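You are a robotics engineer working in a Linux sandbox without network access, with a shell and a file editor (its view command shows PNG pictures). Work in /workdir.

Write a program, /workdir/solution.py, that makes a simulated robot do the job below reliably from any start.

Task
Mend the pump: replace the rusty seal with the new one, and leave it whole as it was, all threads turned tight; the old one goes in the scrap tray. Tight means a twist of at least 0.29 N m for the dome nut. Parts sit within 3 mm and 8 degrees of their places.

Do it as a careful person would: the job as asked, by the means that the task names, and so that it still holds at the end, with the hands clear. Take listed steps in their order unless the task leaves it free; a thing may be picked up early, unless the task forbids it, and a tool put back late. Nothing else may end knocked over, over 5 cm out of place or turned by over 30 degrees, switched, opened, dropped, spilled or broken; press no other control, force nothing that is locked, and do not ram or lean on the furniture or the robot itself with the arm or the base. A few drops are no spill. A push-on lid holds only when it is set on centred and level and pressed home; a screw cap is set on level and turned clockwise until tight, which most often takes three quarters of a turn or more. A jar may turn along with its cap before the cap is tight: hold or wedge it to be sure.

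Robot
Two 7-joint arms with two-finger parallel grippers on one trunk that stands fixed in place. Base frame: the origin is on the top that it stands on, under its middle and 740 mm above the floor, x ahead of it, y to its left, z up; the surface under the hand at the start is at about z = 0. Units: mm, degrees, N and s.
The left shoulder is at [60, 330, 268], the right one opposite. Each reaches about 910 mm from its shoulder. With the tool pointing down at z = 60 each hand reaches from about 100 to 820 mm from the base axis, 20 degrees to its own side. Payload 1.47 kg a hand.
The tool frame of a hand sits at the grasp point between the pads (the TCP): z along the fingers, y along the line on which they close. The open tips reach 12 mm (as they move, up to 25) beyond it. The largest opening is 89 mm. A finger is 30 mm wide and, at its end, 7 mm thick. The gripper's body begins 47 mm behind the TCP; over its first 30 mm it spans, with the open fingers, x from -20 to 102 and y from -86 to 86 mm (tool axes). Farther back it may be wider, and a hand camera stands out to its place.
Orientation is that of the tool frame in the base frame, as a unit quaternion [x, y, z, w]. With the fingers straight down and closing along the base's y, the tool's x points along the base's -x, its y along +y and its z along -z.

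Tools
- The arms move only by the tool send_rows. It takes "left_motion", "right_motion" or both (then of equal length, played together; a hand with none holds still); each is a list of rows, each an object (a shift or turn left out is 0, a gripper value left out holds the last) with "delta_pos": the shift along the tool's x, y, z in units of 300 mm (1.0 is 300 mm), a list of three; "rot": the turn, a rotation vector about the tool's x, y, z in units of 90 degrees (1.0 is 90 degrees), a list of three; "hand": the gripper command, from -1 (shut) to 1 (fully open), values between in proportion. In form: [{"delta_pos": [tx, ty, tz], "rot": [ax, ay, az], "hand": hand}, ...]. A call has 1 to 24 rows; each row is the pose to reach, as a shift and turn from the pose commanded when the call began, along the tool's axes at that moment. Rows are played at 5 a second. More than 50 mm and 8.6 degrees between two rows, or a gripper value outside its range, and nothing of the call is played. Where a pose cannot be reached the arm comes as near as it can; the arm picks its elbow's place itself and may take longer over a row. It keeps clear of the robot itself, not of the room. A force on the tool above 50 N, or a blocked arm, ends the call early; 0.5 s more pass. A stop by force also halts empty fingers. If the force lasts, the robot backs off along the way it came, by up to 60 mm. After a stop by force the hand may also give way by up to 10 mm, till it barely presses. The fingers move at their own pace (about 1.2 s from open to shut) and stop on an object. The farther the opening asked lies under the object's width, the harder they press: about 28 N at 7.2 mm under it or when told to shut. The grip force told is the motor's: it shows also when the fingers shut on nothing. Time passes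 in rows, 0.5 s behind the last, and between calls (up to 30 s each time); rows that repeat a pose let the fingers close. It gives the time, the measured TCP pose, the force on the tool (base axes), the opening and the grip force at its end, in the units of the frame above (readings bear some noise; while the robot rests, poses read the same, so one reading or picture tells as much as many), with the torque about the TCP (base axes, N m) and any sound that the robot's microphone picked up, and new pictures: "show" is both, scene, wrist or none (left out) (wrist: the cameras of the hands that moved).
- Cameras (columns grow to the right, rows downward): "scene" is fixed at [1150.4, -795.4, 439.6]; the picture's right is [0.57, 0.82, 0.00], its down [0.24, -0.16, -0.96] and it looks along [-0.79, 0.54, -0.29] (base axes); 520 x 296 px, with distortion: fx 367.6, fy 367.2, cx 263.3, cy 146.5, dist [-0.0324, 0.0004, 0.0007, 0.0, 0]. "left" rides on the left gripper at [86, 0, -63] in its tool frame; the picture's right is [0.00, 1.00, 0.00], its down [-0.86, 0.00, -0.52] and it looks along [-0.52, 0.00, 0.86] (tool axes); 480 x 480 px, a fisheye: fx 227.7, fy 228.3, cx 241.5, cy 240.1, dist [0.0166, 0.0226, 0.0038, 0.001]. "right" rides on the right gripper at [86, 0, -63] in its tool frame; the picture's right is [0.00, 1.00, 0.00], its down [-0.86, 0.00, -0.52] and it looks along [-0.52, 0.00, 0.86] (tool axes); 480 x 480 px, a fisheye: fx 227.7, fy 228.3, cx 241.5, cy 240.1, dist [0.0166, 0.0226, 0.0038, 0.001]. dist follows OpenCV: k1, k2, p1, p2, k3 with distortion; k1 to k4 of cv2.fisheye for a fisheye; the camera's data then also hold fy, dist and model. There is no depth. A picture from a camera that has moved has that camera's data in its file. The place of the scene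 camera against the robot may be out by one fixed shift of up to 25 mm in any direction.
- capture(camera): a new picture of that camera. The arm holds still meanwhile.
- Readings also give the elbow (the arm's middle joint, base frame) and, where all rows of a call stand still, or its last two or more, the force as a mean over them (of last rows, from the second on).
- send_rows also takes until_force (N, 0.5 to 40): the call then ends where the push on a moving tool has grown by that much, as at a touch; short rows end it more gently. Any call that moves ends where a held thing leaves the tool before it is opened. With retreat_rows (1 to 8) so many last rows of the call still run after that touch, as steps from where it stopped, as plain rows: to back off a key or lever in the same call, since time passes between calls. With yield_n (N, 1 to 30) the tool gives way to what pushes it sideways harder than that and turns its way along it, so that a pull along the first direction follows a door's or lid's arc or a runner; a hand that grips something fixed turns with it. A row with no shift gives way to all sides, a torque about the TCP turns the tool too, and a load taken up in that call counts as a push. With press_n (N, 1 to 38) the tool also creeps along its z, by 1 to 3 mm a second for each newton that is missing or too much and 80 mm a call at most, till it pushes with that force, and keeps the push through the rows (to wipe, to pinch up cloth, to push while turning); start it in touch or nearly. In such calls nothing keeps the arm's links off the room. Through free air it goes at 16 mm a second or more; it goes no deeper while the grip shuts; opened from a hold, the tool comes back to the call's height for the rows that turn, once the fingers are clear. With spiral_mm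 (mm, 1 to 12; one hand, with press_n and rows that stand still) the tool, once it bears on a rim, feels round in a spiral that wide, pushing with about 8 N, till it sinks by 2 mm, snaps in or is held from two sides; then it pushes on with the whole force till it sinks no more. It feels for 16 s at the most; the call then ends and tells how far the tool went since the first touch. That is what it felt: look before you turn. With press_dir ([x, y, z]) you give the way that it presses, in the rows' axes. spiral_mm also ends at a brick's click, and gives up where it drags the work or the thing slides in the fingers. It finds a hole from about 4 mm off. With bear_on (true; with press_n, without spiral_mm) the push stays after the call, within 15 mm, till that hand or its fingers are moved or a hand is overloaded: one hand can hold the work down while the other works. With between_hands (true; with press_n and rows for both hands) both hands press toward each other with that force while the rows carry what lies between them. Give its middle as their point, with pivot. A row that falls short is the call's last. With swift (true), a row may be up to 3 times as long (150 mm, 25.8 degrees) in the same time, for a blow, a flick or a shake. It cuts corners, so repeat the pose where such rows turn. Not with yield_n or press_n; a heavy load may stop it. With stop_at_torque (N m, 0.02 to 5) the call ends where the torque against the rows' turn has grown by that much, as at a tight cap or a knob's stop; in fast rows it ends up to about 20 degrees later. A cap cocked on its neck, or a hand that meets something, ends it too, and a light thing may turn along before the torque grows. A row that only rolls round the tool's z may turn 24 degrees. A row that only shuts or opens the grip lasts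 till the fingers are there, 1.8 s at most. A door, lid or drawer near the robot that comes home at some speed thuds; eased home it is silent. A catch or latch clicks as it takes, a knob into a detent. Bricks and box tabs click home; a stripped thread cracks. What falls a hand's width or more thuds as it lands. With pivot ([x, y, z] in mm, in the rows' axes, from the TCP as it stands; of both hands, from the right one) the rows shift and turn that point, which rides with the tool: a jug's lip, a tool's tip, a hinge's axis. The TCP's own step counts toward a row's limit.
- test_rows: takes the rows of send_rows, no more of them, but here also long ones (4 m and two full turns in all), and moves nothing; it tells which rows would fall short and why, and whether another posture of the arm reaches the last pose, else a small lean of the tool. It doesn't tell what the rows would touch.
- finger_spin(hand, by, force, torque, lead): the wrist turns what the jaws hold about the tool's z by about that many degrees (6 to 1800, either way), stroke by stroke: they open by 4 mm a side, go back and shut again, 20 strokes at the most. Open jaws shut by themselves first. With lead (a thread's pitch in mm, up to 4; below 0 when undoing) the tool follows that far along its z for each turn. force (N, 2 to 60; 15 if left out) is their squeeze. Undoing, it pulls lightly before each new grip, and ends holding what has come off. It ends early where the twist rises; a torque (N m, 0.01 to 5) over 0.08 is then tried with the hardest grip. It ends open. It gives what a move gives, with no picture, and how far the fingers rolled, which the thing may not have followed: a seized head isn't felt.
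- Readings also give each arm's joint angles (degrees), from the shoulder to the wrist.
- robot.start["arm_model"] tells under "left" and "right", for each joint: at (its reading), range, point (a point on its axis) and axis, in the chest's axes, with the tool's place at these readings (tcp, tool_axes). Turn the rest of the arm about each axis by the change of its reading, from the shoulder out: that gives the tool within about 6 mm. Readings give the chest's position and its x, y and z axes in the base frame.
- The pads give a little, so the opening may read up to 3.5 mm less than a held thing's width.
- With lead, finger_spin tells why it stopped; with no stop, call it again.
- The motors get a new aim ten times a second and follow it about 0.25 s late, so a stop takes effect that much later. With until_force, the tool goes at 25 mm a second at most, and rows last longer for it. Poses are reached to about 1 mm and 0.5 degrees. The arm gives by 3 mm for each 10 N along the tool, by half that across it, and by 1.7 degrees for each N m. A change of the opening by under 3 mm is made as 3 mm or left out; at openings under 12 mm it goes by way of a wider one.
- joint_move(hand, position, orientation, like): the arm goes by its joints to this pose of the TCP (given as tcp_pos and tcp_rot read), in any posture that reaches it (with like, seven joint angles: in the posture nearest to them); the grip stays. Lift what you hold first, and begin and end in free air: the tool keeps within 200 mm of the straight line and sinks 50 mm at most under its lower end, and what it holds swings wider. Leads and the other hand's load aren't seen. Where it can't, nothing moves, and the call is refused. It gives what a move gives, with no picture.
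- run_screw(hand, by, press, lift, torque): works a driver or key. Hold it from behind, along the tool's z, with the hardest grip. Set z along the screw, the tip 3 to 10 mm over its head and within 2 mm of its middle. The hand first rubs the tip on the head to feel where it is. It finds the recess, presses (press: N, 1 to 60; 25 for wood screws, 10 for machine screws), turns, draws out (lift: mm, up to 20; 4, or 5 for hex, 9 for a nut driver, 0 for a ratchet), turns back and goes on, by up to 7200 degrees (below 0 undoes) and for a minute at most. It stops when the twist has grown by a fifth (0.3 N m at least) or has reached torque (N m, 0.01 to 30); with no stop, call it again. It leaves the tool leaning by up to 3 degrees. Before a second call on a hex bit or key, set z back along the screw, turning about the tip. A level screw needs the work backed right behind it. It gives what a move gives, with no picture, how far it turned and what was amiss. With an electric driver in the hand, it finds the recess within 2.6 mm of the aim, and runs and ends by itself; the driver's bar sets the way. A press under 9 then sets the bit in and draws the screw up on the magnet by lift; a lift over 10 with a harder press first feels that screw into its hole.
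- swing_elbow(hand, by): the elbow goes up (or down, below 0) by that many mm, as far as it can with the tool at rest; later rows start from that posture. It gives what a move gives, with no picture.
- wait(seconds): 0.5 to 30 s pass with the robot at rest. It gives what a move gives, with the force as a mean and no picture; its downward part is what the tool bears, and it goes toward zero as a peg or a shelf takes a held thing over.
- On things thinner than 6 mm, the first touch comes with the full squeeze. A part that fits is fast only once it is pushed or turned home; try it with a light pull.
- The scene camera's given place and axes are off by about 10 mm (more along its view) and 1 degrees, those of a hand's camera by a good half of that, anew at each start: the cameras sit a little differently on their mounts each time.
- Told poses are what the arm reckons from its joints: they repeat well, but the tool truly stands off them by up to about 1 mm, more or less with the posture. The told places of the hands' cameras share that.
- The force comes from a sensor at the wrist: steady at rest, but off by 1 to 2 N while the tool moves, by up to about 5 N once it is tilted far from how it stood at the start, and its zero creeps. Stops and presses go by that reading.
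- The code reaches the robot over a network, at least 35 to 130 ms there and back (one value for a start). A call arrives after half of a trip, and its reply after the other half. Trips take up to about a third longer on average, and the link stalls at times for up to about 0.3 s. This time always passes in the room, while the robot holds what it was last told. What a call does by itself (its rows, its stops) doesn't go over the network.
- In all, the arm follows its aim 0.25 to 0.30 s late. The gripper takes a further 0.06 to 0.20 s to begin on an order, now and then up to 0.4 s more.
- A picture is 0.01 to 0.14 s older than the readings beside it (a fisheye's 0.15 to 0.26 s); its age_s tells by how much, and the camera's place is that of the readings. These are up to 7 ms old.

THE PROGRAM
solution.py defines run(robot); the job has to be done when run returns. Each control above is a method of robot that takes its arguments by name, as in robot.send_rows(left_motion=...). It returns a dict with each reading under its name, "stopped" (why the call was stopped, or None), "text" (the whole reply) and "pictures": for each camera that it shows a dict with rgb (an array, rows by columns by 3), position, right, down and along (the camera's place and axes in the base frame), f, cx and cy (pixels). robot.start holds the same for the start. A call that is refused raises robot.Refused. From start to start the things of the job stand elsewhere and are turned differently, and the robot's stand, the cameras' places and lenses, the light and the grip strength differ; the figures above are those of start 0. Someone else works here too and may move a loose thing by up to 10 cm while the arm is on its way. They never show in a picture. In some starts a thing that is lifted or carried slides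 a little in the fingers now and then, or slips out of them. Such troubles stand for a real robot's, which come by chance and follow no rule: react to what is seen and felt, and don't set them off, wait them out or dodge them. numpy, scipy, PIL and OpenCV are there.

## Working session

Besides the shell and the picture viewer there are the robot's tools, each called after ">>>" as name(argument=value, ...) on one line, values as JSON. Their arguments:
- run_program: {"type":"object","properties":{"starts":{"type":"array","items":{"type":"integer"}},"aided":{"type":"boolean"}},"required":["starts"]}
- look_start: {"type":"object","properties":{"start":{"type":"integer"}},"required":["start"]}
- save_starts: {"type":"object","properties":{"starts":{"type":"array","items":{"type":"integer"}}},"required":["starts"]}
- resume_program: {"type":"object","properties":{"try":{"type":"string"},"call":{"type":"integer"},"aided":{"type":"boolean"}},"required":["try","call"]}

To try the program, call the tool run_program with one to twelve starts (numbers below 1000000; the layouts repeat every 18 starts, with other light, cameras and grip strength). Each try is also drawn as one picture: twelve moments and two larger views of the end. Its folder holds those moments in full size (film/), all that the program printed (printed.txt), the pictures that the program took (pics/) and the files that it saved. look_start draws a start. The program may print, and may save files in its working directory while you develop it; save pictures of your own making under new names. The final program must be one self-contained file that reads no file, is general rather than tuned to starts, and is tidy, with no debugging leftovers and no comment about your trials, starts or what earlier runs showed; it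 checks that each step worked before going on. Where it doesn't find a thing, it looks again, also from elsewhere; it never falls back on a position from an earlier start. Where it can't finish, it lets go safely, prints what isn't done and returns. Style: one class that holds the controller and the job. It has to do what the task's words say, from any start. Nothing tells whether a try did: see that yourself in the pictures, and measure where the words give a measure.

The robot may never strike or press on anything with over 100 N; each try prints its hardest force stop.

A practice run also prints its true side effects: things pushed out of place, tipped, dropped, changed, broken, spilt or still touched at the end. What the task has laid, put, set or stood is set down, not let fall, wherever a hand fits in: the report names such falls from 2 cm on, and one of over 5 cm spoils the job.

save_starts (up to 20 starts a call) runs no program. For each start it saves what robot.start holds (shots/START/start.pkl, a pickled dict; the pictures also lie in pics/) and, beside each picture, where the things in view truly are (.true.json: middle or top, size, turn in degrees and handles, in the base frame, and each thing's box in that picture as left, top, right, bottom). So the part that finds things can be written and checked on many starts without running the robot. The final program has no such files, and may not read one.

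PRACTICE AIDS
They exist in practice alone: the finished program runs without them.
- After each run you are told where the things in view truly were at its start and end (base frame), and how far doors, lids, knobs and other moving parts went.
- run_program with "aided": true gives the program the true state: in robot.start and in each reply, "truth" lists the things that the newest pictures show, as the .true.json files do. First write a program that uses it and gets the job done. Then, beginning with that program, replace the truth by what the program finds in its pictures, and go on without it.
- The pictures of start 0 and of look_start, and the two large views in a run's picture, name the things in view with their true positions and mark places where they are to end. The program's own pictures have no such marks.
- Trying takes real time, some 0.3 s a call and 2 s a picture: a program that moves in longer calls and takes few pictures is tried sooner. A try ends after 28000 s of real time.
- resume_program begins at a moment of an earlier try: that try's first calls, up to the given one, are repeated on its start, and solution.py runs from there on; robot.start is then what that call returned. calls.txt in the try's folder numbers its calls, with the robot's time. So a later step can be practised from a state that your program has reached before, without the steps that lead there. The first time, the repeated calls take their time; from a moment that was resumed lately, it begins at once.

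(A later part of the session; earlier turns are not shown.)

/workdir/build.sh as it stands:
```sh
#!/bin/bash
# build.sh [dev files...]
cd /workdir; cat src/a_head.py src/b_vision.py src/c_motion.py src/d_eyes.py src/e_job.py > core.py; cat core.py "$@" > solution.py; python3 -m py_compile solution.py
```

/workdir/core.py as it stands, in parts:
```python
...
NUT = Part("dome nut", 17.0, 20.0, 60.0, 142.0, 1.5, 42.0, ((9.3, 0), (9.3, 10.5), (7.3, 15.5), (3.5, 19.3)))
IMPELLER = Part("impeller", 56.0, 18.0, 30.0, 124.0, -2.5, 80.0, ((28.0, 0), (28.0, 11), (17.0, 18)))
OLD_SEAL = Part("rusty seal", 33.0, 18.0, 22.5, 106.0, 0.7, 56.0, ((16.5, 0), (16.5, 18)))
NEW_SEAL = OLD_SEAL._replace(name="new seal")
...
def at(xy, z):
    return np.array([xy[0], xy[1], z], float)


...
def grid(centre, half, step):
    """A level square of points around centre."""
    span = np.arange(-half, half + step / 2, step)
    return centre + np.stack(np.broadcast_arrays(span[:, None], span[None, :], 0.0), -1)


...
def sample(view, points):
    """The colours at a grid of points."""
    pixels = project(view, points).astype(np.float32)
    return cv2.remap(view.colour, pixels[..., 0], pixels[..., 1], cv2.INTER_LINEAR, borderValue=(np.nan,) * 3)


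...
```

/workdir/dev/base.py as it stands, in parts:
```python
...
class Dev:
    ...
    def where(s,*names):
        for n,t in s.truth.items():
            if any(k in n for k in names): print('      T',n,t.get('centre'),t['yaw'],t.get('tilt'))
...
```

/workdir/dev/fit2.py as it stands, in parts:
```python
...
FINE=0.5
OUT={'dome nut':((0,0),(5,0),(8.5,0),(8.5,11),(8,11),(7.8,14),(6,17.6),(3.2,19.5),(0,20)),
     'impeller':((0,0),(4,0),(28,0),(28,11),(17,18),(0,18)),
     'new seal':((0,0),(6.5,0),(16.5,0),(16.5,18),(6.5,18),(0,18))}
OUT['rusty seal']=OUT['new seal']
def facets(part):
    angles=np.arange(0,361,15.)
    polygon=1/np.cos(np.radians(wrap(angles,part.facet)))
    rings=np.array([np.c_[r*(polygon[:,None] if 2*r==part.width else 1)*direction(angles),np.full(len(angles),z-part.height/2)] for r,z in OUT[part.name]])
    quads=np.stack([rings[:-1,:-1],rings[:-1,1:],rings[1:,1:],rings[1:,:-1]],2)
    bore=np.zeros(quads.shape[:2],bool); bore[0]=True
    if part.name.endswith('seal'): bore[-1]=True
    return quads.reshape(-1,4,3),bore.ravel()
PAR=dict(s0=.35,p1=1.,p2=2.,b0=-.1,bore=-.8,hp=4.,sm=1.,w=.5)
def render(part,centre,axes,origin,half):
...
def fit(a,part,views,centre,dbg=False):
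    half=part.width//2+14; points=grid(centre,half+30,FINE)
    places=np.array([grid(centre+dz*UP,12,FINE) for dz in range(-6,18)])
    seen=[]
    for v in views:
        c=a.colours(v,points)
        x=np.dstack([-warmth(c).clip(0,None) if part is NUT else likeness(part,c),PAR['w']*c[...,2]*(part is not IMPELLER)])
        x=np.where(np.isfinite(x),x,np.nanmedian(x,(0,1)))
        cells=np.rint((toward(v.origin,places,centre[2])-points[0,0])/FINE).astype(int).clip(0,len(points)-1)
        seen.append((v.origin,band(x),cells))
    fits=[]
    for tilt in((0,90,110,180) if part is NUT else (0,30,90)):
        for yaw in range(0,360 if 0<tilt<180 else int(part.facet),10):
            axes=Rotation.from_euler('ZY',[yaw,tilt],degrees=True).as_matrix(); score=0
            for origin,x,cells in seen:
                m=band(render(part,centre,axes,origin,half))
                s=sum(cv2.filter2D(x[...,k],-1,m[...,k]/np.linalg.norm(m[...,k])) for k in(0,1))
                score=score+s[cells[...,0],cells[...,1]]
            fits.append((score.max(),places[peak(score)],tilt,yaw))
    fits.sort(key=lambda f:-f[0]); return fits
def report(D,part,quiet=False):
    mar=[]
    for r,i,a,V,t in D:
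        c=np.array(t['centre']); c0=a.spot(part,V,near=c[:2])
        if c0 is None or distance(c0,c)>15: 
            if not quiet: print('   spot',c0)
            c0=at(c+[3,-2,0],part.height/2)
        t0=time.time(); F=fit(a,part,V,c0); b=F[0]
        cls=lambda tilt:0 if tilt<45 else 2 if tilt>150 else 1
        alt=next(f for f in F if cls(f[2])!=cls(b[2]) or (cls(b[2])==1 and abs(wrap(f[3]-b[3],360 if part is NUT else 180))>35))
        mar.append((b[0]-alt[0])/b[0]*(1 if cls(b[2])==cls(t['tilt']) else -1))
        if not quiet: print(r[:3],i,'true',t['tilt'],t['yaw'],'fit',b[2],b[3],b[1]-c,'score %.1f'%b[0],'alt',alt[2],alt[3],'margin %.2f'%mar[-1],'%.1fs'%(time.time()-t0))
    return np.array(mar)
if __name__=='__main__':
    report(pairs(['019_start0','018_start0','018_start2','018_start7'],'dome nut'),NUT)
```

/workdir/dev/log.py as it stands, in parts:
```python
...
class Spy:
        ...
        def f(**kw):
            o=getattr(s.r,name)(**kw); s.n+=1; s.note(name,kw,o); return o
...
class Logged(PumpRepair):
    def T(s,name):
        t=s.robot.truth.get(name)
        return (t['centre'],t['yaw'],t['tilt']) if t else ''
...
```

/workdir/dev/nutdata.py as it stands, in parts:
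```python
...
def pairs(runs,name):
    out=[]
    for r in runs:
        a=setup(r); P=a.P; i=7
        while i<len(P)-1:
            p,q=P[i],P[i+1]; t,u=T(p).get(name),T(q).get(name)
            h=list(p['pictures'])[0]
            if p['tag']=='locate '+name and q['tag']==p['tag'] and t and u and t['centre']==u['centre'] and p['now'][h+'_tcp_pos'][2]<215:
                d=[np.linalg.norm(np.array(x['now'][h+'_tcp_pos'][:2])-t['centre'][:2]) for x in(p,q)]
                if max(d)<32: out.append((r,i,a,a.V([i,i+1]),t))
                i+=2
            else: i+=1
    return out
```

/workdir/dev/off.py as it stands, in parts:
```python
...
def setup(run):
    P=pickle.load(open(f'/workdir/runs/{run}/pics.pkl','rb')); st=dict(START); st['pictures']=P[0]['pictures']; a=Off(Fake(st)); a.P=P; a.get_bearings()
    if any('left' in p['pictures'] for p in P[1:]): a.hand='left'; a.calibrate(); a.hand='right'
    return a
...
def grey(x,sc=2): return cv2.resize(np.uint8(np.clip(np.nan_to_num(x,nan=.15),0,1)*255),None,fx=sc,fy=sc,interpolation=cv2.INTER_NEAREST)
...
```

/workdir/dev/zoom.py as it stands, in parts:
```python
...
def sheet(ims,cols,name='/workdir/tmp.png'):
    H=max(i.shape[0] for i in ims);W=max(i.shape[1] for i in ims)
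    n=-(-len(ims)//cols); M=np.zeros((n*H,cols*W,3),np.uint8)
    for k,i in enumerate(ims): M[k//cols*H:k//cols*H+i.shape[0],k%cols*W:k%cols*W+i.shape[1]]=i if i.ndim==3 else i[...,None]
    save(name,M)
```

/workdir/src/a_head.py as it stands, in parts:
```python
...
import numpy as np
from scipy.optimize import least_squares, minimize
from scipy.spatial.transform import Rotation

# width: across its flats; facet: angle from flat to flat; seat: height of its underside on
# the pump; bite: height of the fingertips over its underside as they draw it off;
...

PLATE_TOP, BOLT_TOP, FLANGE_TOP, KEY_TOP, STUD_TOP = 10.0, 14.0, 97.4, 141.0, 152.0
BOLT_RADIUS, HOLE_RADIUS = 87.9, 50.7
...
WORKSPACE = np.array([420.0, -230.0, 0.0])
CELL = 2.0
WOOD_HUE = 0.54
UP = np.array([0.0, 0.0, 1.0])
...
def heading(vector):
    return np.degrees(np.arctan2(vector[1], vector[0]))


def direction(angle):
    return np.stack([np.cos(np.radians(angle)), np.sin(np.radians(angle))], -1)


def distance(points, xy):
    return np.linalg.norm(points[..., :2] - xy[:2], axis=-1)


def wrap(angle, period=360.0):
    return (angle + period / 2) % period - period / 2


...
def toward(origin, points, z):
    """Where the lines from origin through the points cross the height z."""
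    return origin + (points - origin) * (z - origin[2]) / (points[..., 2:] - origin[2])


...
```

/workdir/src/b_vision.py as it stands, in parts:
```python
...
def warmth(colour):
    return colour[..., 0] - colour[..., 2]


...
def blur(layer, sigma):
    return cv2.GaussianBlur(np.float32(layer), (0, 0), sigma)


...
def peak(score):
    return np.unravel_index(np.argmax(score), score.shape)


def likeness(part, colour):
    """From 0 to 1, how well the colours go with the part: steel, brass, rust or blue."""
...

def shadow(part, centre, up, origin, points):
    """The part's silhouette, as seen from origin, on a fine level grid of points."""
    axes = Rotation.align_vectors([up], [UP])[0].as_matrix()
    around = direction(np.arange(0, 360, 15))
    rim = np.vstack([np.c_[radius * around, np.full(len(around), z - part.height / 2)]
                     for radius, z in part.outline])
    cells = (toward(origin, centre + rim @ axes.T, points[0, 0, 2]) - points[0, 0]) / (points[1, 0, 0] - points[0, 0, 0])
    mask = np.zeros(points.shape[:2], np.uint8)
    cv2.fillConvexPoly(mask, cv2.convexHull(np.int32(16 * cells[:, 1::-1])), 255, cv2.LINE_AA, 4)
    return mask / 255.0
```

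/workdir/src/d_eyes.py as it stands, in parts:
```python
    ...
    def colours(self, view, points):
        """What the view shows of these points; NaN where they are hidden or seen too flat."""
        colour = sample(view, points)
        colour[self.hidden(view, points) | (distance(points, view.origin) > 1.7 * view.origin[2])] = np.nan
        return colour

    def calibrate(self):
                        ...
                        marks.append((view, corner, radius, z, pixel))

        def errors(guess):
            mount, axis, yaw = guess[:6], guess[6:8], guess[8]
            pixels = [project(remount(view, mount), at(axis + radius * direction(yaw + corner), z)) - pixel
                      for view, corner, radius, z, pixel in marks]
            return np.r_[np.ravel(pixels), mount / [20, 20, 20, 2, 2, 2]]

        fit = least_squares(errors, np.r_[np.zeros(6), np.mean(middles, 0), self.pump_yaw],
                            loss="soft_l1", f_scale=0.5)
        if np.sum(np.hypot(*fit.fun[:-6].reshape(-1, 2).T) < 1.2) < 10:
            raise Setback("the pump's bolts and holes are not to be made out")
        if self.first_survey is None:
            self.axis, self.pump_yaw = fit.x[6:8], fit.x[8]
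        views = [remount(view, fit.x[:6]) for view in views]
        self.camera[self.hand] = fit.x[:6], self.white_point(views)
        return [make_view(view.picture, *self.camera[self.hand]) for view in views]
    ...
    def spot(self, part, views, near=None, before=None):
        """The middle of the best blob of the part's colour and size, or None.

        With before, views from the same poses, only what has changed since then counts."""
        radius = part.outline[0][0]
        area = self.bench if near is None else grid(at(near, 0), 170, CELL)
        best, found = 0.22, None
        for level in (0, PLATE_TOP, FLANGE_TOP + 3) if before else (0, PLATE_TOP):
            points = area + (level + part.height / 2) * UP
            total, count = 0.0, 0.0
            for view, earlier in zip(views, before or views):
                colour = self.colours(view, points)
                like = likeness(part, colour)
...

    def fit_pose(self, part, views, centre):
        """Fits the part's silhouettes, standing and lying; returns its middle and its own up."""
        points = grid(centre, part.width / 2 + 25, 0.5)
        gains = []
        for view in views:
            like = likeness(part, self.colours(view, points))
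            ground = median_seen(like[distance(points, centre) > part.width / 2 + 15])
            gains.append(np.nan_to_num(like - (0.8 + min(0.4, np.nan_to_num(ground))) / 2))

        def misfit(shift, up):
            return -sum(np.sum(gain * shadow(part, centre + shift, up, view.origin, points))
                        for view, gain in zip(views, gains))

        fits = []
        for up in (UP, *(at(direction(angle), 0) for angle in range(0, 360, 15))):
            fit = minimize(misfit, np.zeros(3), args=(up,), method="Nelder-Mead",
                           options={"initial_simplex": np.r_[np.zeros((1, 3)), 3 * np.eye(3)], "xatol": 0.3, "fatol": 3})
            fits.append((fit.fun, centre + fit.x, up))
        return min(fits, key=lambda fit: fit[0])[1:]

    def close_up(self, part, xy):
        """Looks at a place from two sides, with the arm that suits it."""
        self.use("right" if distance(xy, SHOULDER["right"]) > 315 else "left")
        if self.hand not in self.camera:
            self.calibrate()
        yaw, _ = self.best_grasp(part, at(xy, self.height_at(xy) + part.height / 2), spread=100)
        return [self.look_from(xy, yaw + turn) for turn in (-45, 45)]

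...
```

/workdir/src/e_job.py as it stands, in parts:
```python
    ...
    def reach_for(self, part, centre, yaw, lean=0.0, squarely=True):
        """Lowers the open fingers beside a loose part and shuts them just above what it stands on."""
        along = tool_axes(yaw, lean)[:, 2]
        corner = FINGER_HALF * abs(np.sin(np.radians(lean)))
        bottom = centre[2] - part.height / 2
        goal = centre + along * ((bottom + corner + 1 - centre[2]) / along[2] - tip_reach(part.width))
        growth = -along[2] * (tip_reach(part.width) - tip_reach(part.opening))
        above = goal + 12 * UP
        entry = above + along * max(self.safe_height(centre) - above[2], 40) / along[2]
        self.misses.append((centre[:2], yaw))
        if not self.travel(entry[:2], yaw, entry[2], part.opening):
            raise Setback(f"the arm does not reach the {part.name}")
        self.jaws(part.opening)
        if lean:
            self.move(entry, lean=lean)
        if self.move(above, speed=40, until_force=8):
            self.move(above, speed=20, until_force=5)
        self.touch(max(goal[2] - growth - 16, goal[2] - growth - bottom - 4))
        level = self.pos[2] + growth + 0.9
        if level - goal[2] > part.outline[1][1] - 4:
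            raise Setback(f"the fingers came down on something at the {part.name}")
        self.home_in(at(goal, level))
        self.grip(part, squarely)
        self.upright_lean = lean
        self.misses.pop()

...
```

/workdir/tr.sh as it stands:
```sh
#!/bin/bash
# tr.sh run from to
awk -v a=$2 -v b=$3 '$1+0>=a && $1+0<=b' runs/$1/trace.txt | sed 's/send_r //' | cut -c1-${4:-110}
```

```bash
cd /workdir && python3 - <<'EOF'
from dev.fit2 import *
D=pairs(['019_start0'],'dome nut')
r,i,a,V,t=[d for d in D if d[1]==31][0]; c=np.array(t['centre']); print(a.spot(NUT,V,near=c[:2]))
ims=[]
for v in V:
    col=sample(v,grid(c,22,.5)); m=render(NUT,c,Rotation.from_euler('ZY',[40,180],degrees=True).as_matrix(),v.origin,22)
    ims+=[rgb(col,3),grey(m[...,0],3),grey(m[...,1]/2+.5,3)]
sheet(ims,3)
for n in('new seal','impeller'): report(pairs(['018_start0','018_start2','018_start7'],n),PARTS[n])
EOF
```

```text
[331.  11.  20.]
018 11 true 0 -23.0 fit 0 10 [0.5 1.  0. ] score 23.9 alt 90 120 margin 0.71 0.8s
018 15 true 0 -23.0 fit 0 20 [0. 1. 0.] score 25.9 alt 90 40 margin 0.66 0.8s
018 17 true 0 -90.0 fit 30 260 [2.5 5.  4. ] score 10.3 alt 90 130 margin 0.46 0.8s
018 15 true 0 50.0 fit 0 10 [-1.  -0.5  1. ] score 24.1 alt 90 160 margin 0.63 0.8s
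018 19 true 0 55.0 fit 0 20 [-1.5 -0.5  1. ] score 24.0 alt 90 60 margin 0.62 0.8s
018 21 true 0 49.0 fit 0 20 [-2.  -0.5  1. ] score 25.5 alt 90 70 margin 0.65 0.8s
018 23 true 0 74.0 fit 30 40 [0.5 1.5 4. ] score 11.5 alt 90 60 margin 0.29 0.8s
018 11 true 27 -29.0 fit 30 330 [ 0. -1.  0.] score 21.5 alt 90 90 margin 0.64 0.8s
018 13 true 0 5.0 fit 0 0 [-0.5  0.   0. ] score 22.6 alt 90 60 margin 0.62 0.8s
018 19 true 0 119.0 fit 30 310 [ 3.5 -2.  12. ] score 7.7 alt 90 70 margin 0.05 1.0s
018 25 true 0 -168.0 fit 30 20 [2.  0.5 6. ] score 8.6 alt 90 70 margin 0.35 1.0s
018 15 true 0 114.0 fit 30 330 [ 2.5 -2.5 13. ] score 6.9 alt 90 250 margin 0.01 1.0s
```

View /workdir/tmp.png

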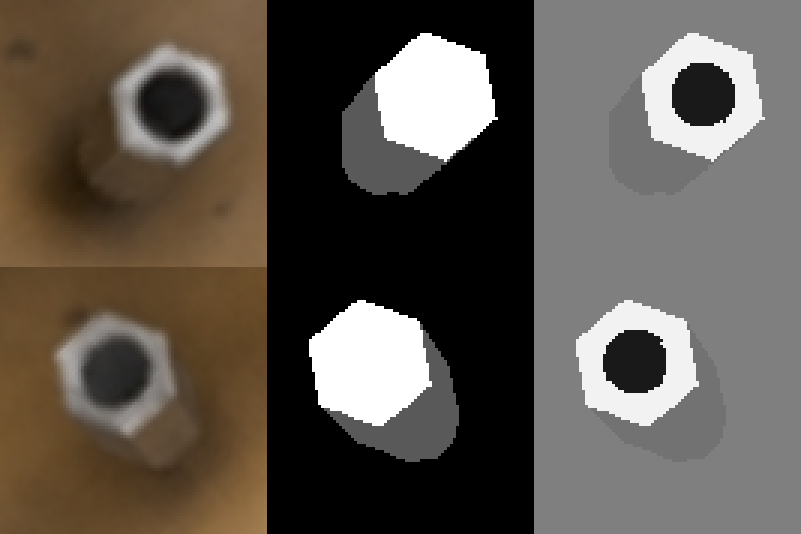

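```bash
cd /workdir && python3 - <<'EOF'
p='dev/fit2.py'; s=open(p).read()
s=s.replace("t0=time.time(); F=fit(a,part,V,c0); b=F[0]","t0=time.time(); F=fit(a,part,V,at(c0,part.height/2+6)); F=fit(a,part,V,F[0][1]); b=F[0]")
s=s.replace("range(-6,18)","range(-10,15)")
s=s.replace("PAR['w']*c[...,2]*(part is not IMPELLER)","PAR['w']*c[...,1 if part in(IMPELLER,OLD_SEAL) else 2]")
s=s.replace("((0,0),(4,0),(28,0),(28,11),(17,18),(0,18))","((0,0),(4,0),(28,0),(28,11),(17,18),(14.5,18),(8.5,16),(8,18),(4.5,18),(0,18))")
s=s.replace("    return quads.reshape","    if part is IMPELLER: bore[[5,-1]]=True\n    return quads.reshape")
s=s.replace("else (0,30,90))","else (0,30,90) if part is NEW_SEAL else (0,20,180))")
open(p,'w').write(s)
EOF
python3 - <<'EOF'
from dev.fit2 import *
import dev.t2 as t2
from dev.data import RUNS
for n in('new seal','impeller'): report(pairs(['018_start0','018_start2','018_start7'],n),PARTS[n])
old={}
for r in RUNS:
    a=t2.setup(r); C=[p for p in a.P if p['tag'].startswith('close')]
    for p,q in zip(C[::2],C[1::2]):
        name=p['tag'][6:]; a.hand=list(p['pictures'])[0]; tt=T(q).get(name)
        if tt['centre'][2]<60: old.setdefault(name,[]).append((str(r),p['n'],a,a.V([p,q]),tt))
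for n,D in old.items(): print(n); report(D,PARTS[n])
EOF
```

```text
018 11 true 0 -23.0 fit 0 10 [1. 1. 1.] score 24.5 alt 90 30 margin 0.72 1.6s
018 15 true 0 -23.0 fit 0 0 [0.  1.5 1. ] score 25.1 alt 90 110 margin 0.62 1.6s
018 17 true 0 -90.0 fit 0 10 [1.5 0.5 1. ] score 27.6 alt 90 40 margin 0.70 1.6s
018 15 true 0 50.0 fit 0 0 [-1.  -0.5  0. ] score 23.3 alt 90 60 margin 0.65 1.6s
018 19 true 0 55.0 fit 0 20 [-1.5  0.   0. ] score 23.6 alt 90 60 margin 0.64 1.6s
018 21 true 0 49.0 fit 0 10 [-1.5 -0.5  0. ] score 23.7 alt 90 70 margin 0.66 1.6s
018 23 true 0 74.0 fit 0 20 [ 0.  -0.5  1. ] score 29.0 alt 90 50 margin 0.67 1.6s
018 11 true 27 -29.0 fit 30 330 [ 0. -1.  0.] score 22.5 alt 90 90 margin 0.67 1.6s
018 13 true 0 5.0 fit 0 10 [0. 0. 2.] score 24.2 alt 90 70 margin 0.66 1.6s
018 19 true 0 119.0 fit 180 0 [ 1.5  0.  -6. ] score 21.5 alt 20 110 margin -0.05 1.3s
018 25 true 0 -168.0 fit 20 200 [-1. -1.  0.] score 20.6 alt 180 20 margin 0.25 1.3s
018 15 true 0 114.0 fit 20 110 [-0.5  1.   1. ] score 18.2 alt 180 20 margin 0.02 1.2s
new seal
1 169 true 0 -69.0 fit 0 20 [0. 0. 1.] score 25.9 alt 90 120 margin 0.65 1.6s
1 195 true 0 -63.0 fit 0 20 [ 0.  -0.5  1. ] score 26.0 alt 90 70 margin 0.62 1.6s
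3 176 true 0 -177.0 fit 0 0 [ 0.  0. -1.] score 24.3 alt 90 40 margin 0.57 2.1s
3 200 true 0 139.0 fit 0 20 [0.  0.5 0. ] score 27.1 alt 90 20 margin 0.66 2.1s
5 180 true 0 151.0 fit 0 0 [-1.5  0.5  0. ] score 26.5 alt 90 60 margin 0.65 2.1s
6 168 true 0 -168.0 fit 0 10 [0.5 0.  0. ] score 24.1 alt 90 30 margin 0.72 2.1s
6 193 true 0 117.0 fit 0 20 [-0.5  0.   0. ] score 27.7 alt 90 40 margin 0.65 2.1s
7 164 true 27 -29.0 fit 30 330 [ 0.5 -1.   1. ] score 22.9 alt 90 80 margin 0.62 2.1s
7 189 true 0 25.0 fit 0 10 [ 0.5 -0.5  1. ] score 24.7 alt 90 40 margin 0.64 2.1s
7 222 true 0 -7.0 fit 0 0 [ 0.5 -1.   1. ] score 13.1 alt 90 70 margin 0.55 2.0s
7 243 true 0 -7.0 fit 0 0 [ 0.5 -0.5  1. ] score 13.7 alt 90 60 margin 0.59 2.1s
10 187 true 0 -110.0 fit 0 0 [-0.5  0.   1. ] score 19.7 alt 90 160 margin 0.63 2.0s
10 211 true 0 -110.0 fit 0 0 [0. 1. 0.] score 18.9 alt 90 170 margin 0.60 2.0s
10 235 true 0 -110.0 fit 0 0 [0. 1. 1.] score 19.5 alt 90 170 margin 0.65 2.0s
12 178 true 26 -161.0 fit 30 310 [1. 0. 0.] score 23.8 alt 90 30 margin 0.70 2.2s
12 202 true 0 -88.0 fit 0 0 [-0.5 -0.5  1. ] score 27.9 alt 90 80 margin 0.66 2.1s
impeller
1 267 true 0 123.0 fit 180 10 [ 0.  -1.5 -5. ] score 24.1 alt 0 0 margin -0.25 1.7s
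6 278 true 0 121.0 fit 180 10 [ 0.5  0.  -6. ] score 23.8 alt 20 120 margin -0.16 1.7s
6 301 true 0 122.0 fit 20 120 [0. 1. 1.] score 25.0 alt 180 0 margin 0.14 1.7s
dome nut
6 447 true 0 -14.0 fit 0 20 [0.5 1.  0. ] score 7.8 alt 180 20 margin 0.31 1.6s
```

```bash
cd /workdir && python3 - <<'EOF'
import re
def sub(p,a,b):
    s=open(p).read(); assert a in s,(p,a[:50]); open(p,'w').write(s.replace(a,b))
def cut(p,a,b,new):
    s=open(p).read(); i=s.index(a); j=s.index(b,i) if b else len(s); open(p,'w').write(s[:i]+new+s[j:])
cut('src/a_head.py','# width: across','PLATE_TOP, BOLT','''# width: across its flats; facet: angle from flat to flat; wall: height of the flats;
# seat: height of its underside on the pump; bite: height of the fingertips over its underside
# as they draw it off; opening: of the jaws on the way to it; tilts: the ways it can lie;
# outline: (radius, height) from the bore in its underside round to its top
Part = namedtuple("Part", "name width height facet wall seat bite opening tilts outline")
NUT = Part("dome nut", 17.0, 20.0, 60.0, 11.0, 142.0, 1.5, 42.0, (0, 90, 110, 180),
           ((0, 0), (5.5, 0), (8.5, 0), (8.5, 11), (8, 11), (7.8, 14), (6, 17.6), (3.2, 19.5), (0, 20)))
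IMPELLER = Part("impeller", 56.0, 18.0, 30.0, 11.0, 124.0, -2.5, 80.0, (0,),
                ((0, 0), (4.5, 0), (28, 0), (28, 11), (17, 18), (4.5, 18), (0, 18)))
OLD_SEAL = Part("rusty seal", 33.0, 18.0, 22.5, 18.0, 106.0, 0.7, 56.0, (0, 30, 90),
                ((0, 0), (6.5, 0), (16.5, 0), (16.5, 18), (6.5, 18), (0, 18)))
NEW_SEAL = OLD_SEAL._replace(name="new seal")

''')
sub('src/a_head.py','least_squares, minimize','least_squares')
sub('src/a_head.py','CELL = 2.0','CELL, FINE = 2.0, 0.5')
cut('src/b_vision.py','def shadow(',None,'''def edges(layers):
    return blur(layers, 1) - blur(layers, 4)


def appearance(part, colour):
    """Two layers in which a part stands out: how well the colour goes with it, and the light."""
    tint = -warmth(colour).clip(0) if part is NUT else likeness(part, colour)
    layers = np.dstack([tint, colour[..., 2 if part in (NUT, NEW_SEAL) else 1] / 2])
    seen = np.isfinite(layers)
    filled = blur(np.nan_to_num(layers), 8) / np.maximum(blur(seen, 8), 1e-6)
    return edges(np.where(seen, layers, filled)) * seen


def render(part, centre, axes, origin):
    """The same two layers as they should be, on a fine level grid through the part's middle."""
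    angles = np.arange(0, 361, 15)
    flats = direction(angles) / np.cos(np.radians(wrap(angles, part.facet)))[:, None]
    rings = np.array([np.c_[radius * (flats if 2 * radius == part.width else direction(angles)),
                            np.full(len(angles), z - part.height / 2)] for radius, z in part.outline])
    quads = np.stack([rings[:-1, :-1], rings[:-1, 1:], rings[1:, 1:], rings[1:, :-1]], 2).reshape(-1, 4, 3)
    bore = (np.ptp(quads[..., 2], axis=1) == 0) & (distance(quads, np.zeros(2)).min(1) == 0)
    quads = centre + quads @ axes.T
    normals = np.cross(quads[:, 2] - quads[:, 0], quads[:, 3] - quads[:, 1])
    facing_up = (normals[:, 2] / np.linalg.norm(normals, axis=1)).clip(0)
    # bright steel mirrors the bench wherever it does not face up
    tint = np.where(bore | (part is not NUT), 1.0, 0.35 + 0.65 * facing_up)
    light = np.where(bore, -0.8, facing_up ** 2 - 0.1)
    half = int((part.width / 2 + 16) / FINE)
    corners = np.int32(16 * (half + (toward(origin, quads, centre[2]) - centre)[..., 1::-1] / FINE))
    layers = np.zeros((2 * half + 1, 2 * half + 1, 2), np.float32)
    sight = origin - quads.mean(1)
    for k in np.argsort(-np.linalg.norm(sight, axis=1)):
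        if normals[k] @ sight[k] > 0:
            cv2.fillConvexPoly(layers, corners[k], (tint[k], light[k]), shift=4)
    return edges(layers)


''')
cut('src/d_eyes.py','    def fit_pose(','    def close_up(','''    def fit_pose(self, part, views, rough):
        """Matches a model of the part, standing and lying; returns its middle and its own up, or None."""
        centre, poses = rough, [(yaw, tilt) for tilt in part.tilts
                                for yaw in range(0, 360 if tilt % 180 else int(part.facet), 10)]
        for reach, rises in ((22, range(-10, 16, 2)), (6, range(-5, 6))):
            points = grid(centre, part.width / 2 + reach + 30, FINE)
            places = np.array([grid(centre + rise * UP, reach, FINE) for rise in rises])
            seen = [appearance(part, self.colours(view, points)) for view in views]
            cells = [np.rint((toward(view.origin, places, centre[2]) - points[0, 0]) / FINE)
                     .astype(int).clip(0, len(points) - 1) for view in views]
            bolts = np.min([distance(places, self.axis + BOLT_RADIUS * direction(self.pump_yaw + corner))
                            for corner in range(45, 360, 90)], axis=0) < 10
            fits = []
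            for pose in poses:
                axes = Rotation.from_euler("ZY", pose, degrees=True).as_matrix()
                score = np.where(bolts, -np.inf, 0.0)
                for view, layers, cell in zip(views, seen, cells):
                    model = render(part, centre, axes, view.origin)
                    match = sum(cv2.filter2D(layers[..., k], -1, model[..., k] / np.linalg.norm(model[..., k]))
                                for k in (0, 1))
                    score += match[cell[..., 0], cell[..., 1]] / len(views)
                fits.append((score.max(), places[peak(score)], axes[:, 2]))
            score, centre, up = max(fits, key=lambda fit: fit[0])
        self.score = score
        return (centre, up) if score > 0.16 * part.width else None

''')
sub('src/d_eyes.py','radius = part.outline[0][0]','radius = part.width / 2')
sub('src/e_job.py','part.outline[1][1] - 4','part.wall - 4')
EOF
./build.sh && cat > dev/t3.py <<'EOF'
from dev.nutdata import *
import dev.t2 as t2
from dev.data import RUNS
def old():
    o={}
    for r in RUNS:
        a=t2.setup(r); C=[p for p in a.P if p['tag'].startswith('close')]
        for p,q in zip(C[::2],C[1::2]):
            name=p['tag'][6:]; a.hand=list(p['pictures'])[0]; tt=T(q).get(name)
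            if tt['centre'][2]<60: o.setdefault(name,[]).append((str(r),p['n'],a,a.V([p,q]),tt))
    return o
def report(D,part):
    for r,i,a,V,t in D:
        c=np.array(t['centre']); t0=time.time(); f=a.fit_pose(part,V,at(c+[9,-12,0],part.height/2+4+100*(c[2]>90))); s=a.score; dt=time.time()-t0
        if f is None: print(r[:3],i,'NONE %.1f'%s,c); continue
        print(r[:3],i,'true',t['tilt'],t['yaw'],'fit %.0f %.0f'%(np.degrees(np.arccos(f[1][2])),heading(f[1])),f[0]-c,'score %.1f'%s,'%.1fs'%dt,'r %.0f'%distance(c,a.axis))
def false(D,part,others):
    rng=np.random.default_rng(0); out=[]
    for r,i,a,V,t in others:
        c=np.array(t['centre'])
        for k in range(2):
            xy=c[:2]+(direction(rng.uniform(0,360)) if k else (a.axis-c[:2])/distance(c,a.axis))*(45+part.width/2+(10 if t['name']=='impeller' else 0))
            a.fit_pose(part,V,at(xy,part.height/2+4)); out.append((round(a.score,1),int(distance(xy,a.axis))))
    print(part.name,'false',sorted(out)[::-1][:10])
if __name__=='__main__':
    O=old(); R=['018_start0','018_start2','018_start7']; A={}
    for n in('dome nut','new seal','impeller'):
        A[n]=pairs(R+['019_start0']*(n=='dome nut'),n)+O.get(n,[]); print(n); report(A[n][::2 if n!='impeller' else 1],PARTS[n])
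    near=[d for n in A for d in A[n] if distance(np.array(d[4]['centre']),d[2].axis)<175]
    for p in PARTS.values(): false(None,p,near[:8])
EOF
python3 -m dev.t3
```

```text
dome nut
018 21 true 0 1.0 fit 0 0 [0. 1. 0.] score 4.7 2.2s r 257
018 33 true 0 -6.0 fit 0 0 [1. 1. 0.] score 4.5 2.1s r 225
018 27 true 0 -2.0 fit 0 0 [-0.5 -0.5  0. ] score 4.6 2.1s r 224
019 7 true 0 1.0 fit 0 0 [-0.5  1.   0. ] score 4.7 2.2s r 257
019 15 true 0 26.0 fit 0 0 [-0.5  0.5 -1. ] score 5.7 2.2s r 253
019 25 true 94 -68.0 fit 90 -160 [ 0.   0.5 -2. ] score 3.8 2.1s r 97
019 29 true 111 -167.0 fit 110 100 [ 0.5  2.  -1. ] score 6.7 2.0s r 282
019 33 true 90 -102.0 fit 90 -10 [ 0.5  1.5 -1. ] score 5.0 2.0s r 265
019 37 true 0 -155.0 fit 0 0 [0.  1.5 0. ] score 5.0 2.1s r 253
019 49 true 90 -141.0 fit 90 -50 [ 0.5  0.5 -1. ] score 6.6 2.1s r 211
019 55 true 90 -179.0 fit 90 90 [ 0.  1. -2.] score 5.9 2.1s r 233
019 59 true 0 88.0 fit 0 0 [0.5 1.5 0. ] score 4.8 2.1s r 260
019 63 true 90 111.0 fit 90 20 [ 0.5  2.  -1. ] score 5.9 2.0s r 245
019 67 true 90 -179.0 fit 90 -90 [ 0.5  1.5 -2. ] score 4.7 1.9s r 261
019 71 true 90 -180.0 fit 90 -90 [-0.5  0.5 -2. ] score 5.2 1.9s r 261
019 75 true 90 -180.0 fit 90 -90 [ 0.   0.5 -1. ] score 5.0 2.0s r 261
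6 447 true 0 -14.0 fit 0 0 [0.5 1.  0. ] score 3.9 2.0s r 184
new seal
018 11 true 0 -23.0 fit 0 0 [0.5 1.  0. ] score 12.0 2.5s r 172
018 17 true 0 -90.0 fit 0 0 [1. 0. 1.] score 12.8 2.4s r 463
018 19 true 0 55.0 fit 0 0 [-1.5  0.  -1. ] score 10.3 2.4s r 212
018 23 true 0 74.0 fit 0 0 [ 0.  -0.5  1. ] score 14.1 2.5s r 301
018 13 true 0 5.0 fit 0 0 [-0.5  0.   1. ] score 12.5 2.4s r 342
1 195 true 0 -63.0 fit 0 0 [-0.5 -0.5  0. ] score 13.2 2.4s r 320
3 200 true 0 139.0 fit 0 0 [0.  0.5 0. ] score 13.4 2.4s r 237
6 168 true 0 -168.0 fit 0 0 [0.5 0.5 0. ] score 12.2 2.5s r 131
7 164 true 27 -29.0 fit 30 -30 [ 0.5 -1.   1. ] score 11.4 2.5s r 194
7 222 true 0 -7.0 fit 0 0 [ 1. -1.  3.] score 6.0 2.4s r 78
10 187 true 0 -110.0 fit 0 0 [-0.5  0.5  0. ] score 10.0 2.4s r 168
10 235 true 0 -110.0 fit 0 0 [-0.5  0.5  0. ] score 9.7 2.3s r 168
12 202 true 0 -88.0 fit 0 0 [-0.5 -0.5  1. ] score 14.0 2.3s r 293
impeller
018 19 true 0 119.0 fit 0 0 [1.  0.5 1. ] score 9.1 0.2s r 412
018 25 true 0 -168.0 fit 0 0 [-0.5 -0.5  2. ] score 11.2 0.2s r 300
018 15 NONE 7.7 [ 736. -522.    9.]
1 267 true 0 123.0 fit 0 0 [-0.5 -1.   2. ] score 10.0 0.2s r 205
6 278 true 0 121.0 fit 0 0 [0.  0.5 1. ] score 10.1 0.2s r 207
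6 301 true 0 122.0 fit 0 0 [0.  0.5 1. ] score 11.1 0.2s r 288
dome nut false [(np.float64(3.3), 84), (np.float64(3.1), 118), (np.float64(2.5), 201), (np.float64(2.3), 43), (np.float64(2.0), 43), (np.float64(1.7), 165), (np.float64(1.7), 131), (np.float64(1.6), 150), (np.float64(1.3), 77), (np.float64(1.1), 114)]
impeller false [(np.float64(1.5), 24), (np.float64(1.5), 24), (np.float64(0.9), 98), (np.float64(0.9), 57), (np.float64(0.8), 216), (np.float64(0.8), 95), (np.float64(0.7), 95), (np.float64(0.6), 88), (np.float64(0.5), 169), (np.float64(0.3), 168)]
new seal false [(np.float64(2.3), 110), (np.float64(2.1), 35), (np.float64(1.7), 35), (np.float64(1.5), 85), (np.float64(1.4), 207), (np.float64(1.2), 158), (np.float64(1.0), 69), (np.float64(0.9), 133), (np.float64(0.8), 106), (np.float64(0.8), 16)]
rusty seal false [(np.float64(2.5), 35), (np.float64(1.8), 110), (np.float64(1.5), 35), (np.float64(1.2), 207), (np.float64(1.2), 85), (np.float64(1.0), 158), (np.float64(0.9), 69), (np.float64(0.8), 106), (np.float64(0.7), 133), (np.float64(0.7), 106)]
```

```bash
cd /workdir && ./tr.sh 018_start2 395 508 100 | awk 'NR<=200' | cut -d' ' -f1,3-
```

```text
395 r [243.6, 15.3, 23.3] y147 F [-0.4, 0.5, 0.7] Tz 0.01 w 67.7 e-91 l-0 
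396 r [243.5, 15.2, 23.4] y147 F [-0.3, 0.3, 0.7] Tz 0.01 w 58.0 e-91 l0 
397 r [243.7, 15.3, 79.6] y147 F [-0.2, 0.3, -1.5] Tz 0.01 w 58.0 e-138 l0 
398 r [387.7, -246.8, 199.9] y54 F [-0.3, 0.5, -1.2] Tz 0.01 w 57.6 e-254 l0 
399 r [388.3, -248.4, 200.3] y54 F [0.0, 0.6, -1.1] Tz 0.01 w 57.6 e-254 l-0 
400 r [388.0, -247.5, 183.7] y54 F [-0.2, 0.4, -1.1] Tz 0.02 w 57.6 e-248 l0 
401 r [389.1, -248.0, 183.2] y54 F [-0.2, 0.4, -0.9] Tz 0.01 w 57.6 e-248 l-0 
402 r [389.6, -246.7, 183.9] y54 F [-0.1, 0.3, -1.2] Tz 0.01 w 57.6 e-247 l-0 
403 r [388.0, -247.4, 183.1] y54 F [-0.2, 0.3, -1.1] Tz 0.02 w 57.6 e-248 l-0 
404 r [388.5, -247.5, 165.8] y54 F [0.2, 0.5, -1.2] Tz 0.0 w 57.6 e-240 l0 U
405 r [388.4, -247.5, 165.9] y54 F [0.1, 0.5, -1.1] Tz 0.0 w 57.6 e-240 l0 U
406 r [388.6, -247.3, 165.6] y56 F [-1.4, 0.0, 2.9] Tz 0.02 w 57.6 e-240 l-0 
407 r [388.6, -247.0, 165.6] y59 F [-2.6, 0.0, 5.4] Tz 0.0 w 57.6 e-240 l0 
408 r [388.3, -246.9, 165.4] y61 F [-3.0, -0.1, 5.7] Tz 0.02 w 57.6 e-242 l-0 
409 r [388.2, -247.1, 165.4] y64 F [0.3, 0.9, 4.0] Tz 0.02 w 57.6 e-243 l-0 
410 r [388.1, -247.0, 165.3] y66 F [-0.5, -0.4, 4.7] Tz 0.01 w 57.6 e-244 l-0 
411 r [388.2, -247.2, 165.2] y69 F [-1.5, 1.9, 4.9] Tz 0.02 w 57.6 e-245 l-0 
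412 r [388.2, -247.0, 165.1] y72 F [-0.3, -1.1, 4.4] Tz 0.02 w 57.6 e-244 l-0 
413 r [388.0, -247.1, 165.0] y74 F [-0.5, 0.8, 6.2] Tz 0.02 w 57.6 e-245 l-0 
414 r [387.9, -247.0, 164.9] y76 F [-0.4, -0.9, 4.7] Tz 0.0 w 57.6 e-246 l-0 
415 r [388.2, -247.1, 165.1] y79 F [-1.4, -1.1, 6.6] Tz 0.01 w 57.6 e-245 l-0 
416 r [388.2, -247.2, 165.0] y81 F [0.8, 1.0, 3.3] Tz 0.01 w 57.6 e-247 l-0 
417 r [388.3, -247.2, 164.9] y84 F [-0.7, 0.2, 6.1] Tz 0.03 w 57.6 e-245 l-0 
418 r [388.5, -247.3, 164.8] y86 F [0.2, -2.1, 4.3] Tz 0.01 w 57.6 e-245 l-0 
419 r [388.4, -247.4, 164.6] y89 F [-0.3, 0.2, 5.7] Tz 0.03 w 57.6 e-247 l-0 
420 r [388.5, -247.3, 163.2] y91 F [0.2, -0.7, 4.1] Tz 0.01 w 57.6 e-247 l-0 
421 r [388.5, -247.8, 162.3] y94 F [1.4, -1.3, 3.6] Tz -0.01 w 57.6 e-247 l-0 
422 r [388.6, -247.6, 161.9] y96 F [1.5, -1.2, 4.1] Tz -0.03 w 57.6 e-245 l0 
423 r [388.6, -247.6, 161.8] y99 F [2.3, 0.9, 3.8] Tz -0.19 w 57.6 e-246 l0 
424 r [388.3, -247.3, 161.8] y101 F [0.7, -0.5, 4.6] Tz -0.22 w 57.6 e-246 l0 
425 r [388.4, -247.7, 161.4] y103 F [-1.4, 0.8, 6.4] Tz -0.13 w 57.2 e-247 l-0 
426 r [388.3, -247.4, 161.2] y106 F [1.2, -1.8, 5.0] Tz 0.02 w 56.3 e-247 l0 
427 r [388.5, -247.9, 161.0] y109 F [0.0, 0.3, 4.9] Tz -0.1 w 56.0 e-247 l0 
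428 r [388.8, -248.2, 160.9] y110 F [1.0, -1.1, 4.6] Tz -0.65 w 56.3 e-247 l0 
429 r [388.7, -247.9, 160.7] y107 F [0.8, -0.4, 4.5] Tz 0.06 w 56.0 e-247 l0 
430 r [388.8, -247.9, 160.6] y107 F [-2.7, -0.6, 7.8] Tz 0.01 w 56.0 e-247 l0 
431 r [388.9, -247.9, 159.7] y107 F [-1.0, 0.3, 8.9] Tz 0.01 w 56.0 e-247 l0 
432 r [389.0, -247.9, 159.2] y107 F [-4.4, -2.7, 13.8] Tz 0.01 w 56.0 e-246 l0 
433 r [389.1, -248.3, 158.1] y107 F [-4.3, -1.0, 14.9] Tz 0.01 w 56.0 e-246 l0 
434 r [389.2, -248.2, 156.9] y107 F [-3.1, -1.8, 16.5] Tz 0.01 w 56.0 e-246 l-0 
435 r [389.0, -248.3, 154.7] y107 F [-3.2, -1.9, 16.3] Tz 0.01 w 56.0 e-244 l0 
436 r [389.0, -248.4, 154.5] y107 F [-4.1, -0.1, 19.6] Tz 0.0 w 56.0 e-244 l0 
437 r [388.9, -248.4, 153.3] y107 F [-1.6, -1.0, 19.0] Tz 0.01 w 56.0 e-244 l0 
438 r [389.0, -248.1, 149.2] y107 F [0.0, -0.6, 16.0] Tz 0.01 w 56.0 e-242 l0 
439 r [388.9, -248.0, 147.3] y107 F [-0.2, -0.5, 16.1] Tz 0.02 w 56.0 e-240 l0 
440 r [389.1, -248.1, 145.9] y107 F [-0.4, -0.6, 16.4] Tz 0.0 w 56.0 e-240 l0 
441 r [389.1, -248.1, 146.0] y107 F [6.2, 3.5, 5.2] Tz -0.03 w 56.0 e-240 l0 
442 r [389.1, -248.1, 145.9] y107 F [5.3, 2.5, 2.5] Tz 0.0 w 56.0 e-240 l0 
443 r [389.1, -248.1, 145.9] y107 F [5.2, 2.5, 2.7] Tz 0.02 w 56.0 e-240 l0 
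444 r [389.1, -248.1, 145.9] y107 F [3.1, 1.3, 2.1] Tz 0.01 w 56.0 e-238 l0 
445 r [389.1, -248.1, 145.9] y107 F [4.5, 1.5, -0.2] Tz 0.0 w 56.0 e-238 l0 
446 r [389.1, -248.1, 145.9] y107 F [0.4, 0.0, 1.0] Tz 0.03 w 56.0 e-237 l0 
447 r [388.7, -248.0, 144.9] y107 F [0.2, 0.2, 0.6] Tz 0.01 w 79.6 e-237 l0 
448 r [388.8, -247.6, 199.4] y107 F [-0.1, 0.3, 0.4] Tz 0.02 w 79.6 e-263 l0 
449 r [389.5, -246.8, 200.5] y144 F [0.1, -0.2, 0.4] Tz 0.01 w 16.4 e-265 l-0 
450 r [389.5, -246.8, 200.4] y144 F [-0.1, -0.2, 0.4] Tz 0.01 w 16.4 e-265 l-0 
451 r [389.2, -247.7, 194.9] y144 F [-0.1, 0.1, 0.5] Tz 0.01 w 16.4 e-263 l-0 
452 r [388.8, -246.3, 195.2] y144 F [0.0, -0.2, 0.7] Tz 0.01 w 16.4 e-265 l0 
453 r [389.5, -247.7, 195.0] y144 F [0.1, 0.0, 0.7] Tz 0.01 w 16.4 e-263 l-0 
454 r [388.7, -247.4, 195.1] y144 F [0.1, -0.1, 0.8] Tz 0.01 w 16.4 e-266 l0 
455 r [389.3, -246.7, 171.7] y144 F [-0.1, -0.1, 0.8] Tz 0.01 w 16.4 e-255 l0 U
456 r [388.7, -247.0, 171.6] y144 F [-0.3, -0.1, 1.2] Tz 0.01 w 16.7 e-256 l0 U
457 r [388.9, -246.9, 171.6] y144 F [-1.7, -0.1, 4.9] Tz -0.02 w 16.7 e-255 l0 
458 r [389.1, -246.7, 171.5] y144 F [-4.1, -0.6, 9.4] Tz -0.02 w 17.3 e-255 l0 
459 r [389.0, -246.8, 171.4] y144 F [-3.4, -0.3, 12.2] Tz -0.02 w 16.7 e-256 l0 
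460 r [389.1, -246.9, 171.2] y144 F [-5.0, -1.0, 16.1] Tz -0.02 w 17.3 e-255 l0 
461 r [389.2, -246.9, 171.1] y144 F [-5.0, -2.2, 20.1] Tz -0.04 w 17.6 e-255 l0 
462 r [389.2, -246.9, 171.1] y144 F [-5.3, -0.4, 21.5] Tz -0.06 w 17.6 e-255 l0 
463 r [389.2, -247.0, 171.1] y144 F [-4.8, -1.7, 24.8] Tz -0.06 w 17.6 e-255 l0 
464 r [389.2, -247.0, 170.8] y144 F [-3.6, -2.4, 25.7] Tz -0.05 w 17.6 e-256 l0 
465 r [389.2, -247.0, 170.7] y144 F [-3.5, -2.4, 25.7] Tz -0.05 w 17.6 e-256 l0 
466 r [388.8, -247.4, 170.9] y144 F [3.8, 1.2, 12.6] Tz 0.02 w 17.3 e-258 l0 
467 r [387.0, -247.4, 170.9] y144 F [2.7, 0.9, 6.4] Tz 0.0 w 16.7 e-259 l0 
468 r [386.2, -247.6, 171.2] y144 F [1.9, 0.3, 3.9] Tz 0.0 w 16.7 e-259 l0 
469 r [385.5, -248.0, 171.2] y144 F [1.6, 0.6, 3.3] Tz 0.01 w 16.7 e-259 l-0 
470 r [385.3, -248.0, 171.3] y144 F [0.3, 0.4, 1.6] Tz 0.02 w 16.4 e-258 l-0 
471 r [389.0, -247.5, 199.9] y144 F [0.1, 0.0, 0.5] Tz 0.01 w 16.4 e-266 l-0 
472 r [388.9, -247.5, 199.6] y144 F [0.1, -0.1, 0.5] Tz 0.01 w 16.4 e-266 l-0 
473 r [388.9, -247.5, 199.7] y144 F [0.1, 0.0, 0.4] Tz 0.01 w 16.4 e-266 l-0 
474 r [388.5, -246.5, 195.1] y144 F [0.2, 0.0, 0.5] Tz 0.01 w 16.4 e-264 l0 
475 r [389.3, -248.0, 195.1] y144 F [0.4, 0.2, 0.5] Tz 0.01 w 16.4 e-263 l-0 
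476 r [388.7, -246.4, 195.2] y144 F [0.1, 0.2, 0.3] Tz 0.01 w 16.4 e-264 l0 
477 r [389.3, -248.0, 194.9] y144 F [0.2, 0.1, 0.5] Tz 0.01 w 16.4 e-264 l0 
478 r [390.0, -247.3, 171.0] y144 F [-0.1, 0.2, 1.2] Tz 0.01 w 16.4 e-252 l-0 U
479 r [389.2, -247.7, 171.1] y144 F [-0.1, 0.0, 1.2] Tz 0.01 w 16.4 e-254 l-0 U
480 r [389.7, -247.2, 170.8] y144 F [-0.2, 0.1, 3.9] Tz 0.02 w 16.4 e-255 l0 
481 r [389.6, -247.2, 170.6] y144 F [-2.7, 0.9, 8.6] Tz 0.02 w 16.4 e-255 l0 
482 r [389.6, -247.1, 170.6] y144 F [-2.4, -0.3, 12.0] Tz 0.01 w 16.7 e-255 l0 
483 r [389.8, -247.0, 170.4] y144 F [-4.4, -1.0, 16.1] Tz 0.02 w 17.3 e-255 l0 
484 r [389.9, -247.0, 170.3] y144 F [-5.4, -1.5, 18.4] Tz 0.01 w 17.6 e-253 l0 
485 r [389.9, -247.0, 170.3] y144 F [-4.3, -0.7, 20.7] Tz 0.0 w 17.3 e-255 l0 
486 r [389.8, -247.1, 167.7] y144 F [-4.5, -0.8, 21.2] Tz 0.0 w 17.3 e-253 l0 
487 r [389.8, -247.1, 167.2] y144 F [-3.6, -2.1, 23.2] Tz -0.01 w 17.3 e-253 l1 
488 r [389.6, -247.5, 166.8] y144 F [-5.1, -1.2, 26.4] Tz 0.0 w 17.6 e-254 l1 
489 r [389.5, -247.6, 166.8] y144 F [-4.1, -1.8, 28.0] Tz 0.02 w 18.0 e-255 l1 
490 r [389.5, -247.6, 166.8] y144 F [-4.0, -1.9, 27.8] Tz 0.02 w 18.0 e-255 l1 
491 r [389.1, -248.3, 166.2] y144 F [-3.7, -1.7, 27.4] Tz 0.02 w 20.9 e-255 l0 
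492 r [388.4, -248.4, 166.9] y144 F [-1.4, 0.2, 3.6] Tz 0.01 w 16.4 e-255 l1 U stopped in row 
493 r [389.6, -248.1, 166.9] y144 F [-1.2, 0.5, 6.5] Tz 0.03 w 17.3 e-253 l0 
494 r [389.5, -248.1, 166.9] y144 F [-0.9, -0.1, 8.4] Tz 0.02 w 17.3 e-253 l0 
495 r [389.6, -247.9, 166.8] y144 F [-2.8, -0.4, 12.5] Tz 0.01 w 17.6 e-253 l0 
496 r [389.8, -247.8, 166.8] y144 F [-4.8, -0.8, 16.9] Tz -0.01 w 18.0 e-252 l0 
497 r [389.9, -247.8, 166.9] y144 F [-5.3, -0.8, 21.9] Tz 0.01 w 15.1 e-253 l0 
498 r [390.1, -247.6, 167.0] y144 F [-4.5, -1.8, 24.9] Tz -0.01 w 15.1 e-252 l1 
499 r [390.0, -247.8, 166.9] y144 F [-5.6, -0.6, 27.5] Tz -0.01 w 15.1 e-252 l0 
500 r [389.9, -247.9, 166.9] y144 F [-4.4, -1.5, 28.6] Tz 0.02 w 15.7 e-253 l1 
501 r [389.7, -248.1, 167.0] y144 F [2.4, 0.3, 15.2] Tz 0.02 w 15.1 e-254 l1 
502 r [387.6, -249.1, 167.0] y144 F [1.8, -1.3, 6.5] Tz -0.01 w 18.0 e-255 l0 
503 r [387.1, -249.6, 167.2] y144 F [1.5, -1.6, 4.6] Tz 0.0 w 18.0 e-255 l0 
504 r [386.7, -249.3, 167.2] y144 F [1.2, -1.1, 2.9] Tz 0.0 w 18.0 e-255 l0 
505 r [385.8, -249.4, 167.2] y144 F [0.0, 0.0, 0.6] Tz 0.01 w 18.0 e-255 l0 
506 r [389.1, -247.3, 199.6] y144 F [0.1, 0.1, 0.1] Tz 0.0 w 18.0 e-264 l0 
507 r [389.1, -247.3, 199.5] y144 F [0.2, 0.2, 0.2] Tz 0.01 w 0.0 e-264 l0 
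508 r [389.1, -247.3, 199.5] y144 F [0.1, 0.1, 0.1] Tz 0.01 w 0.0 e-264 l0 
```

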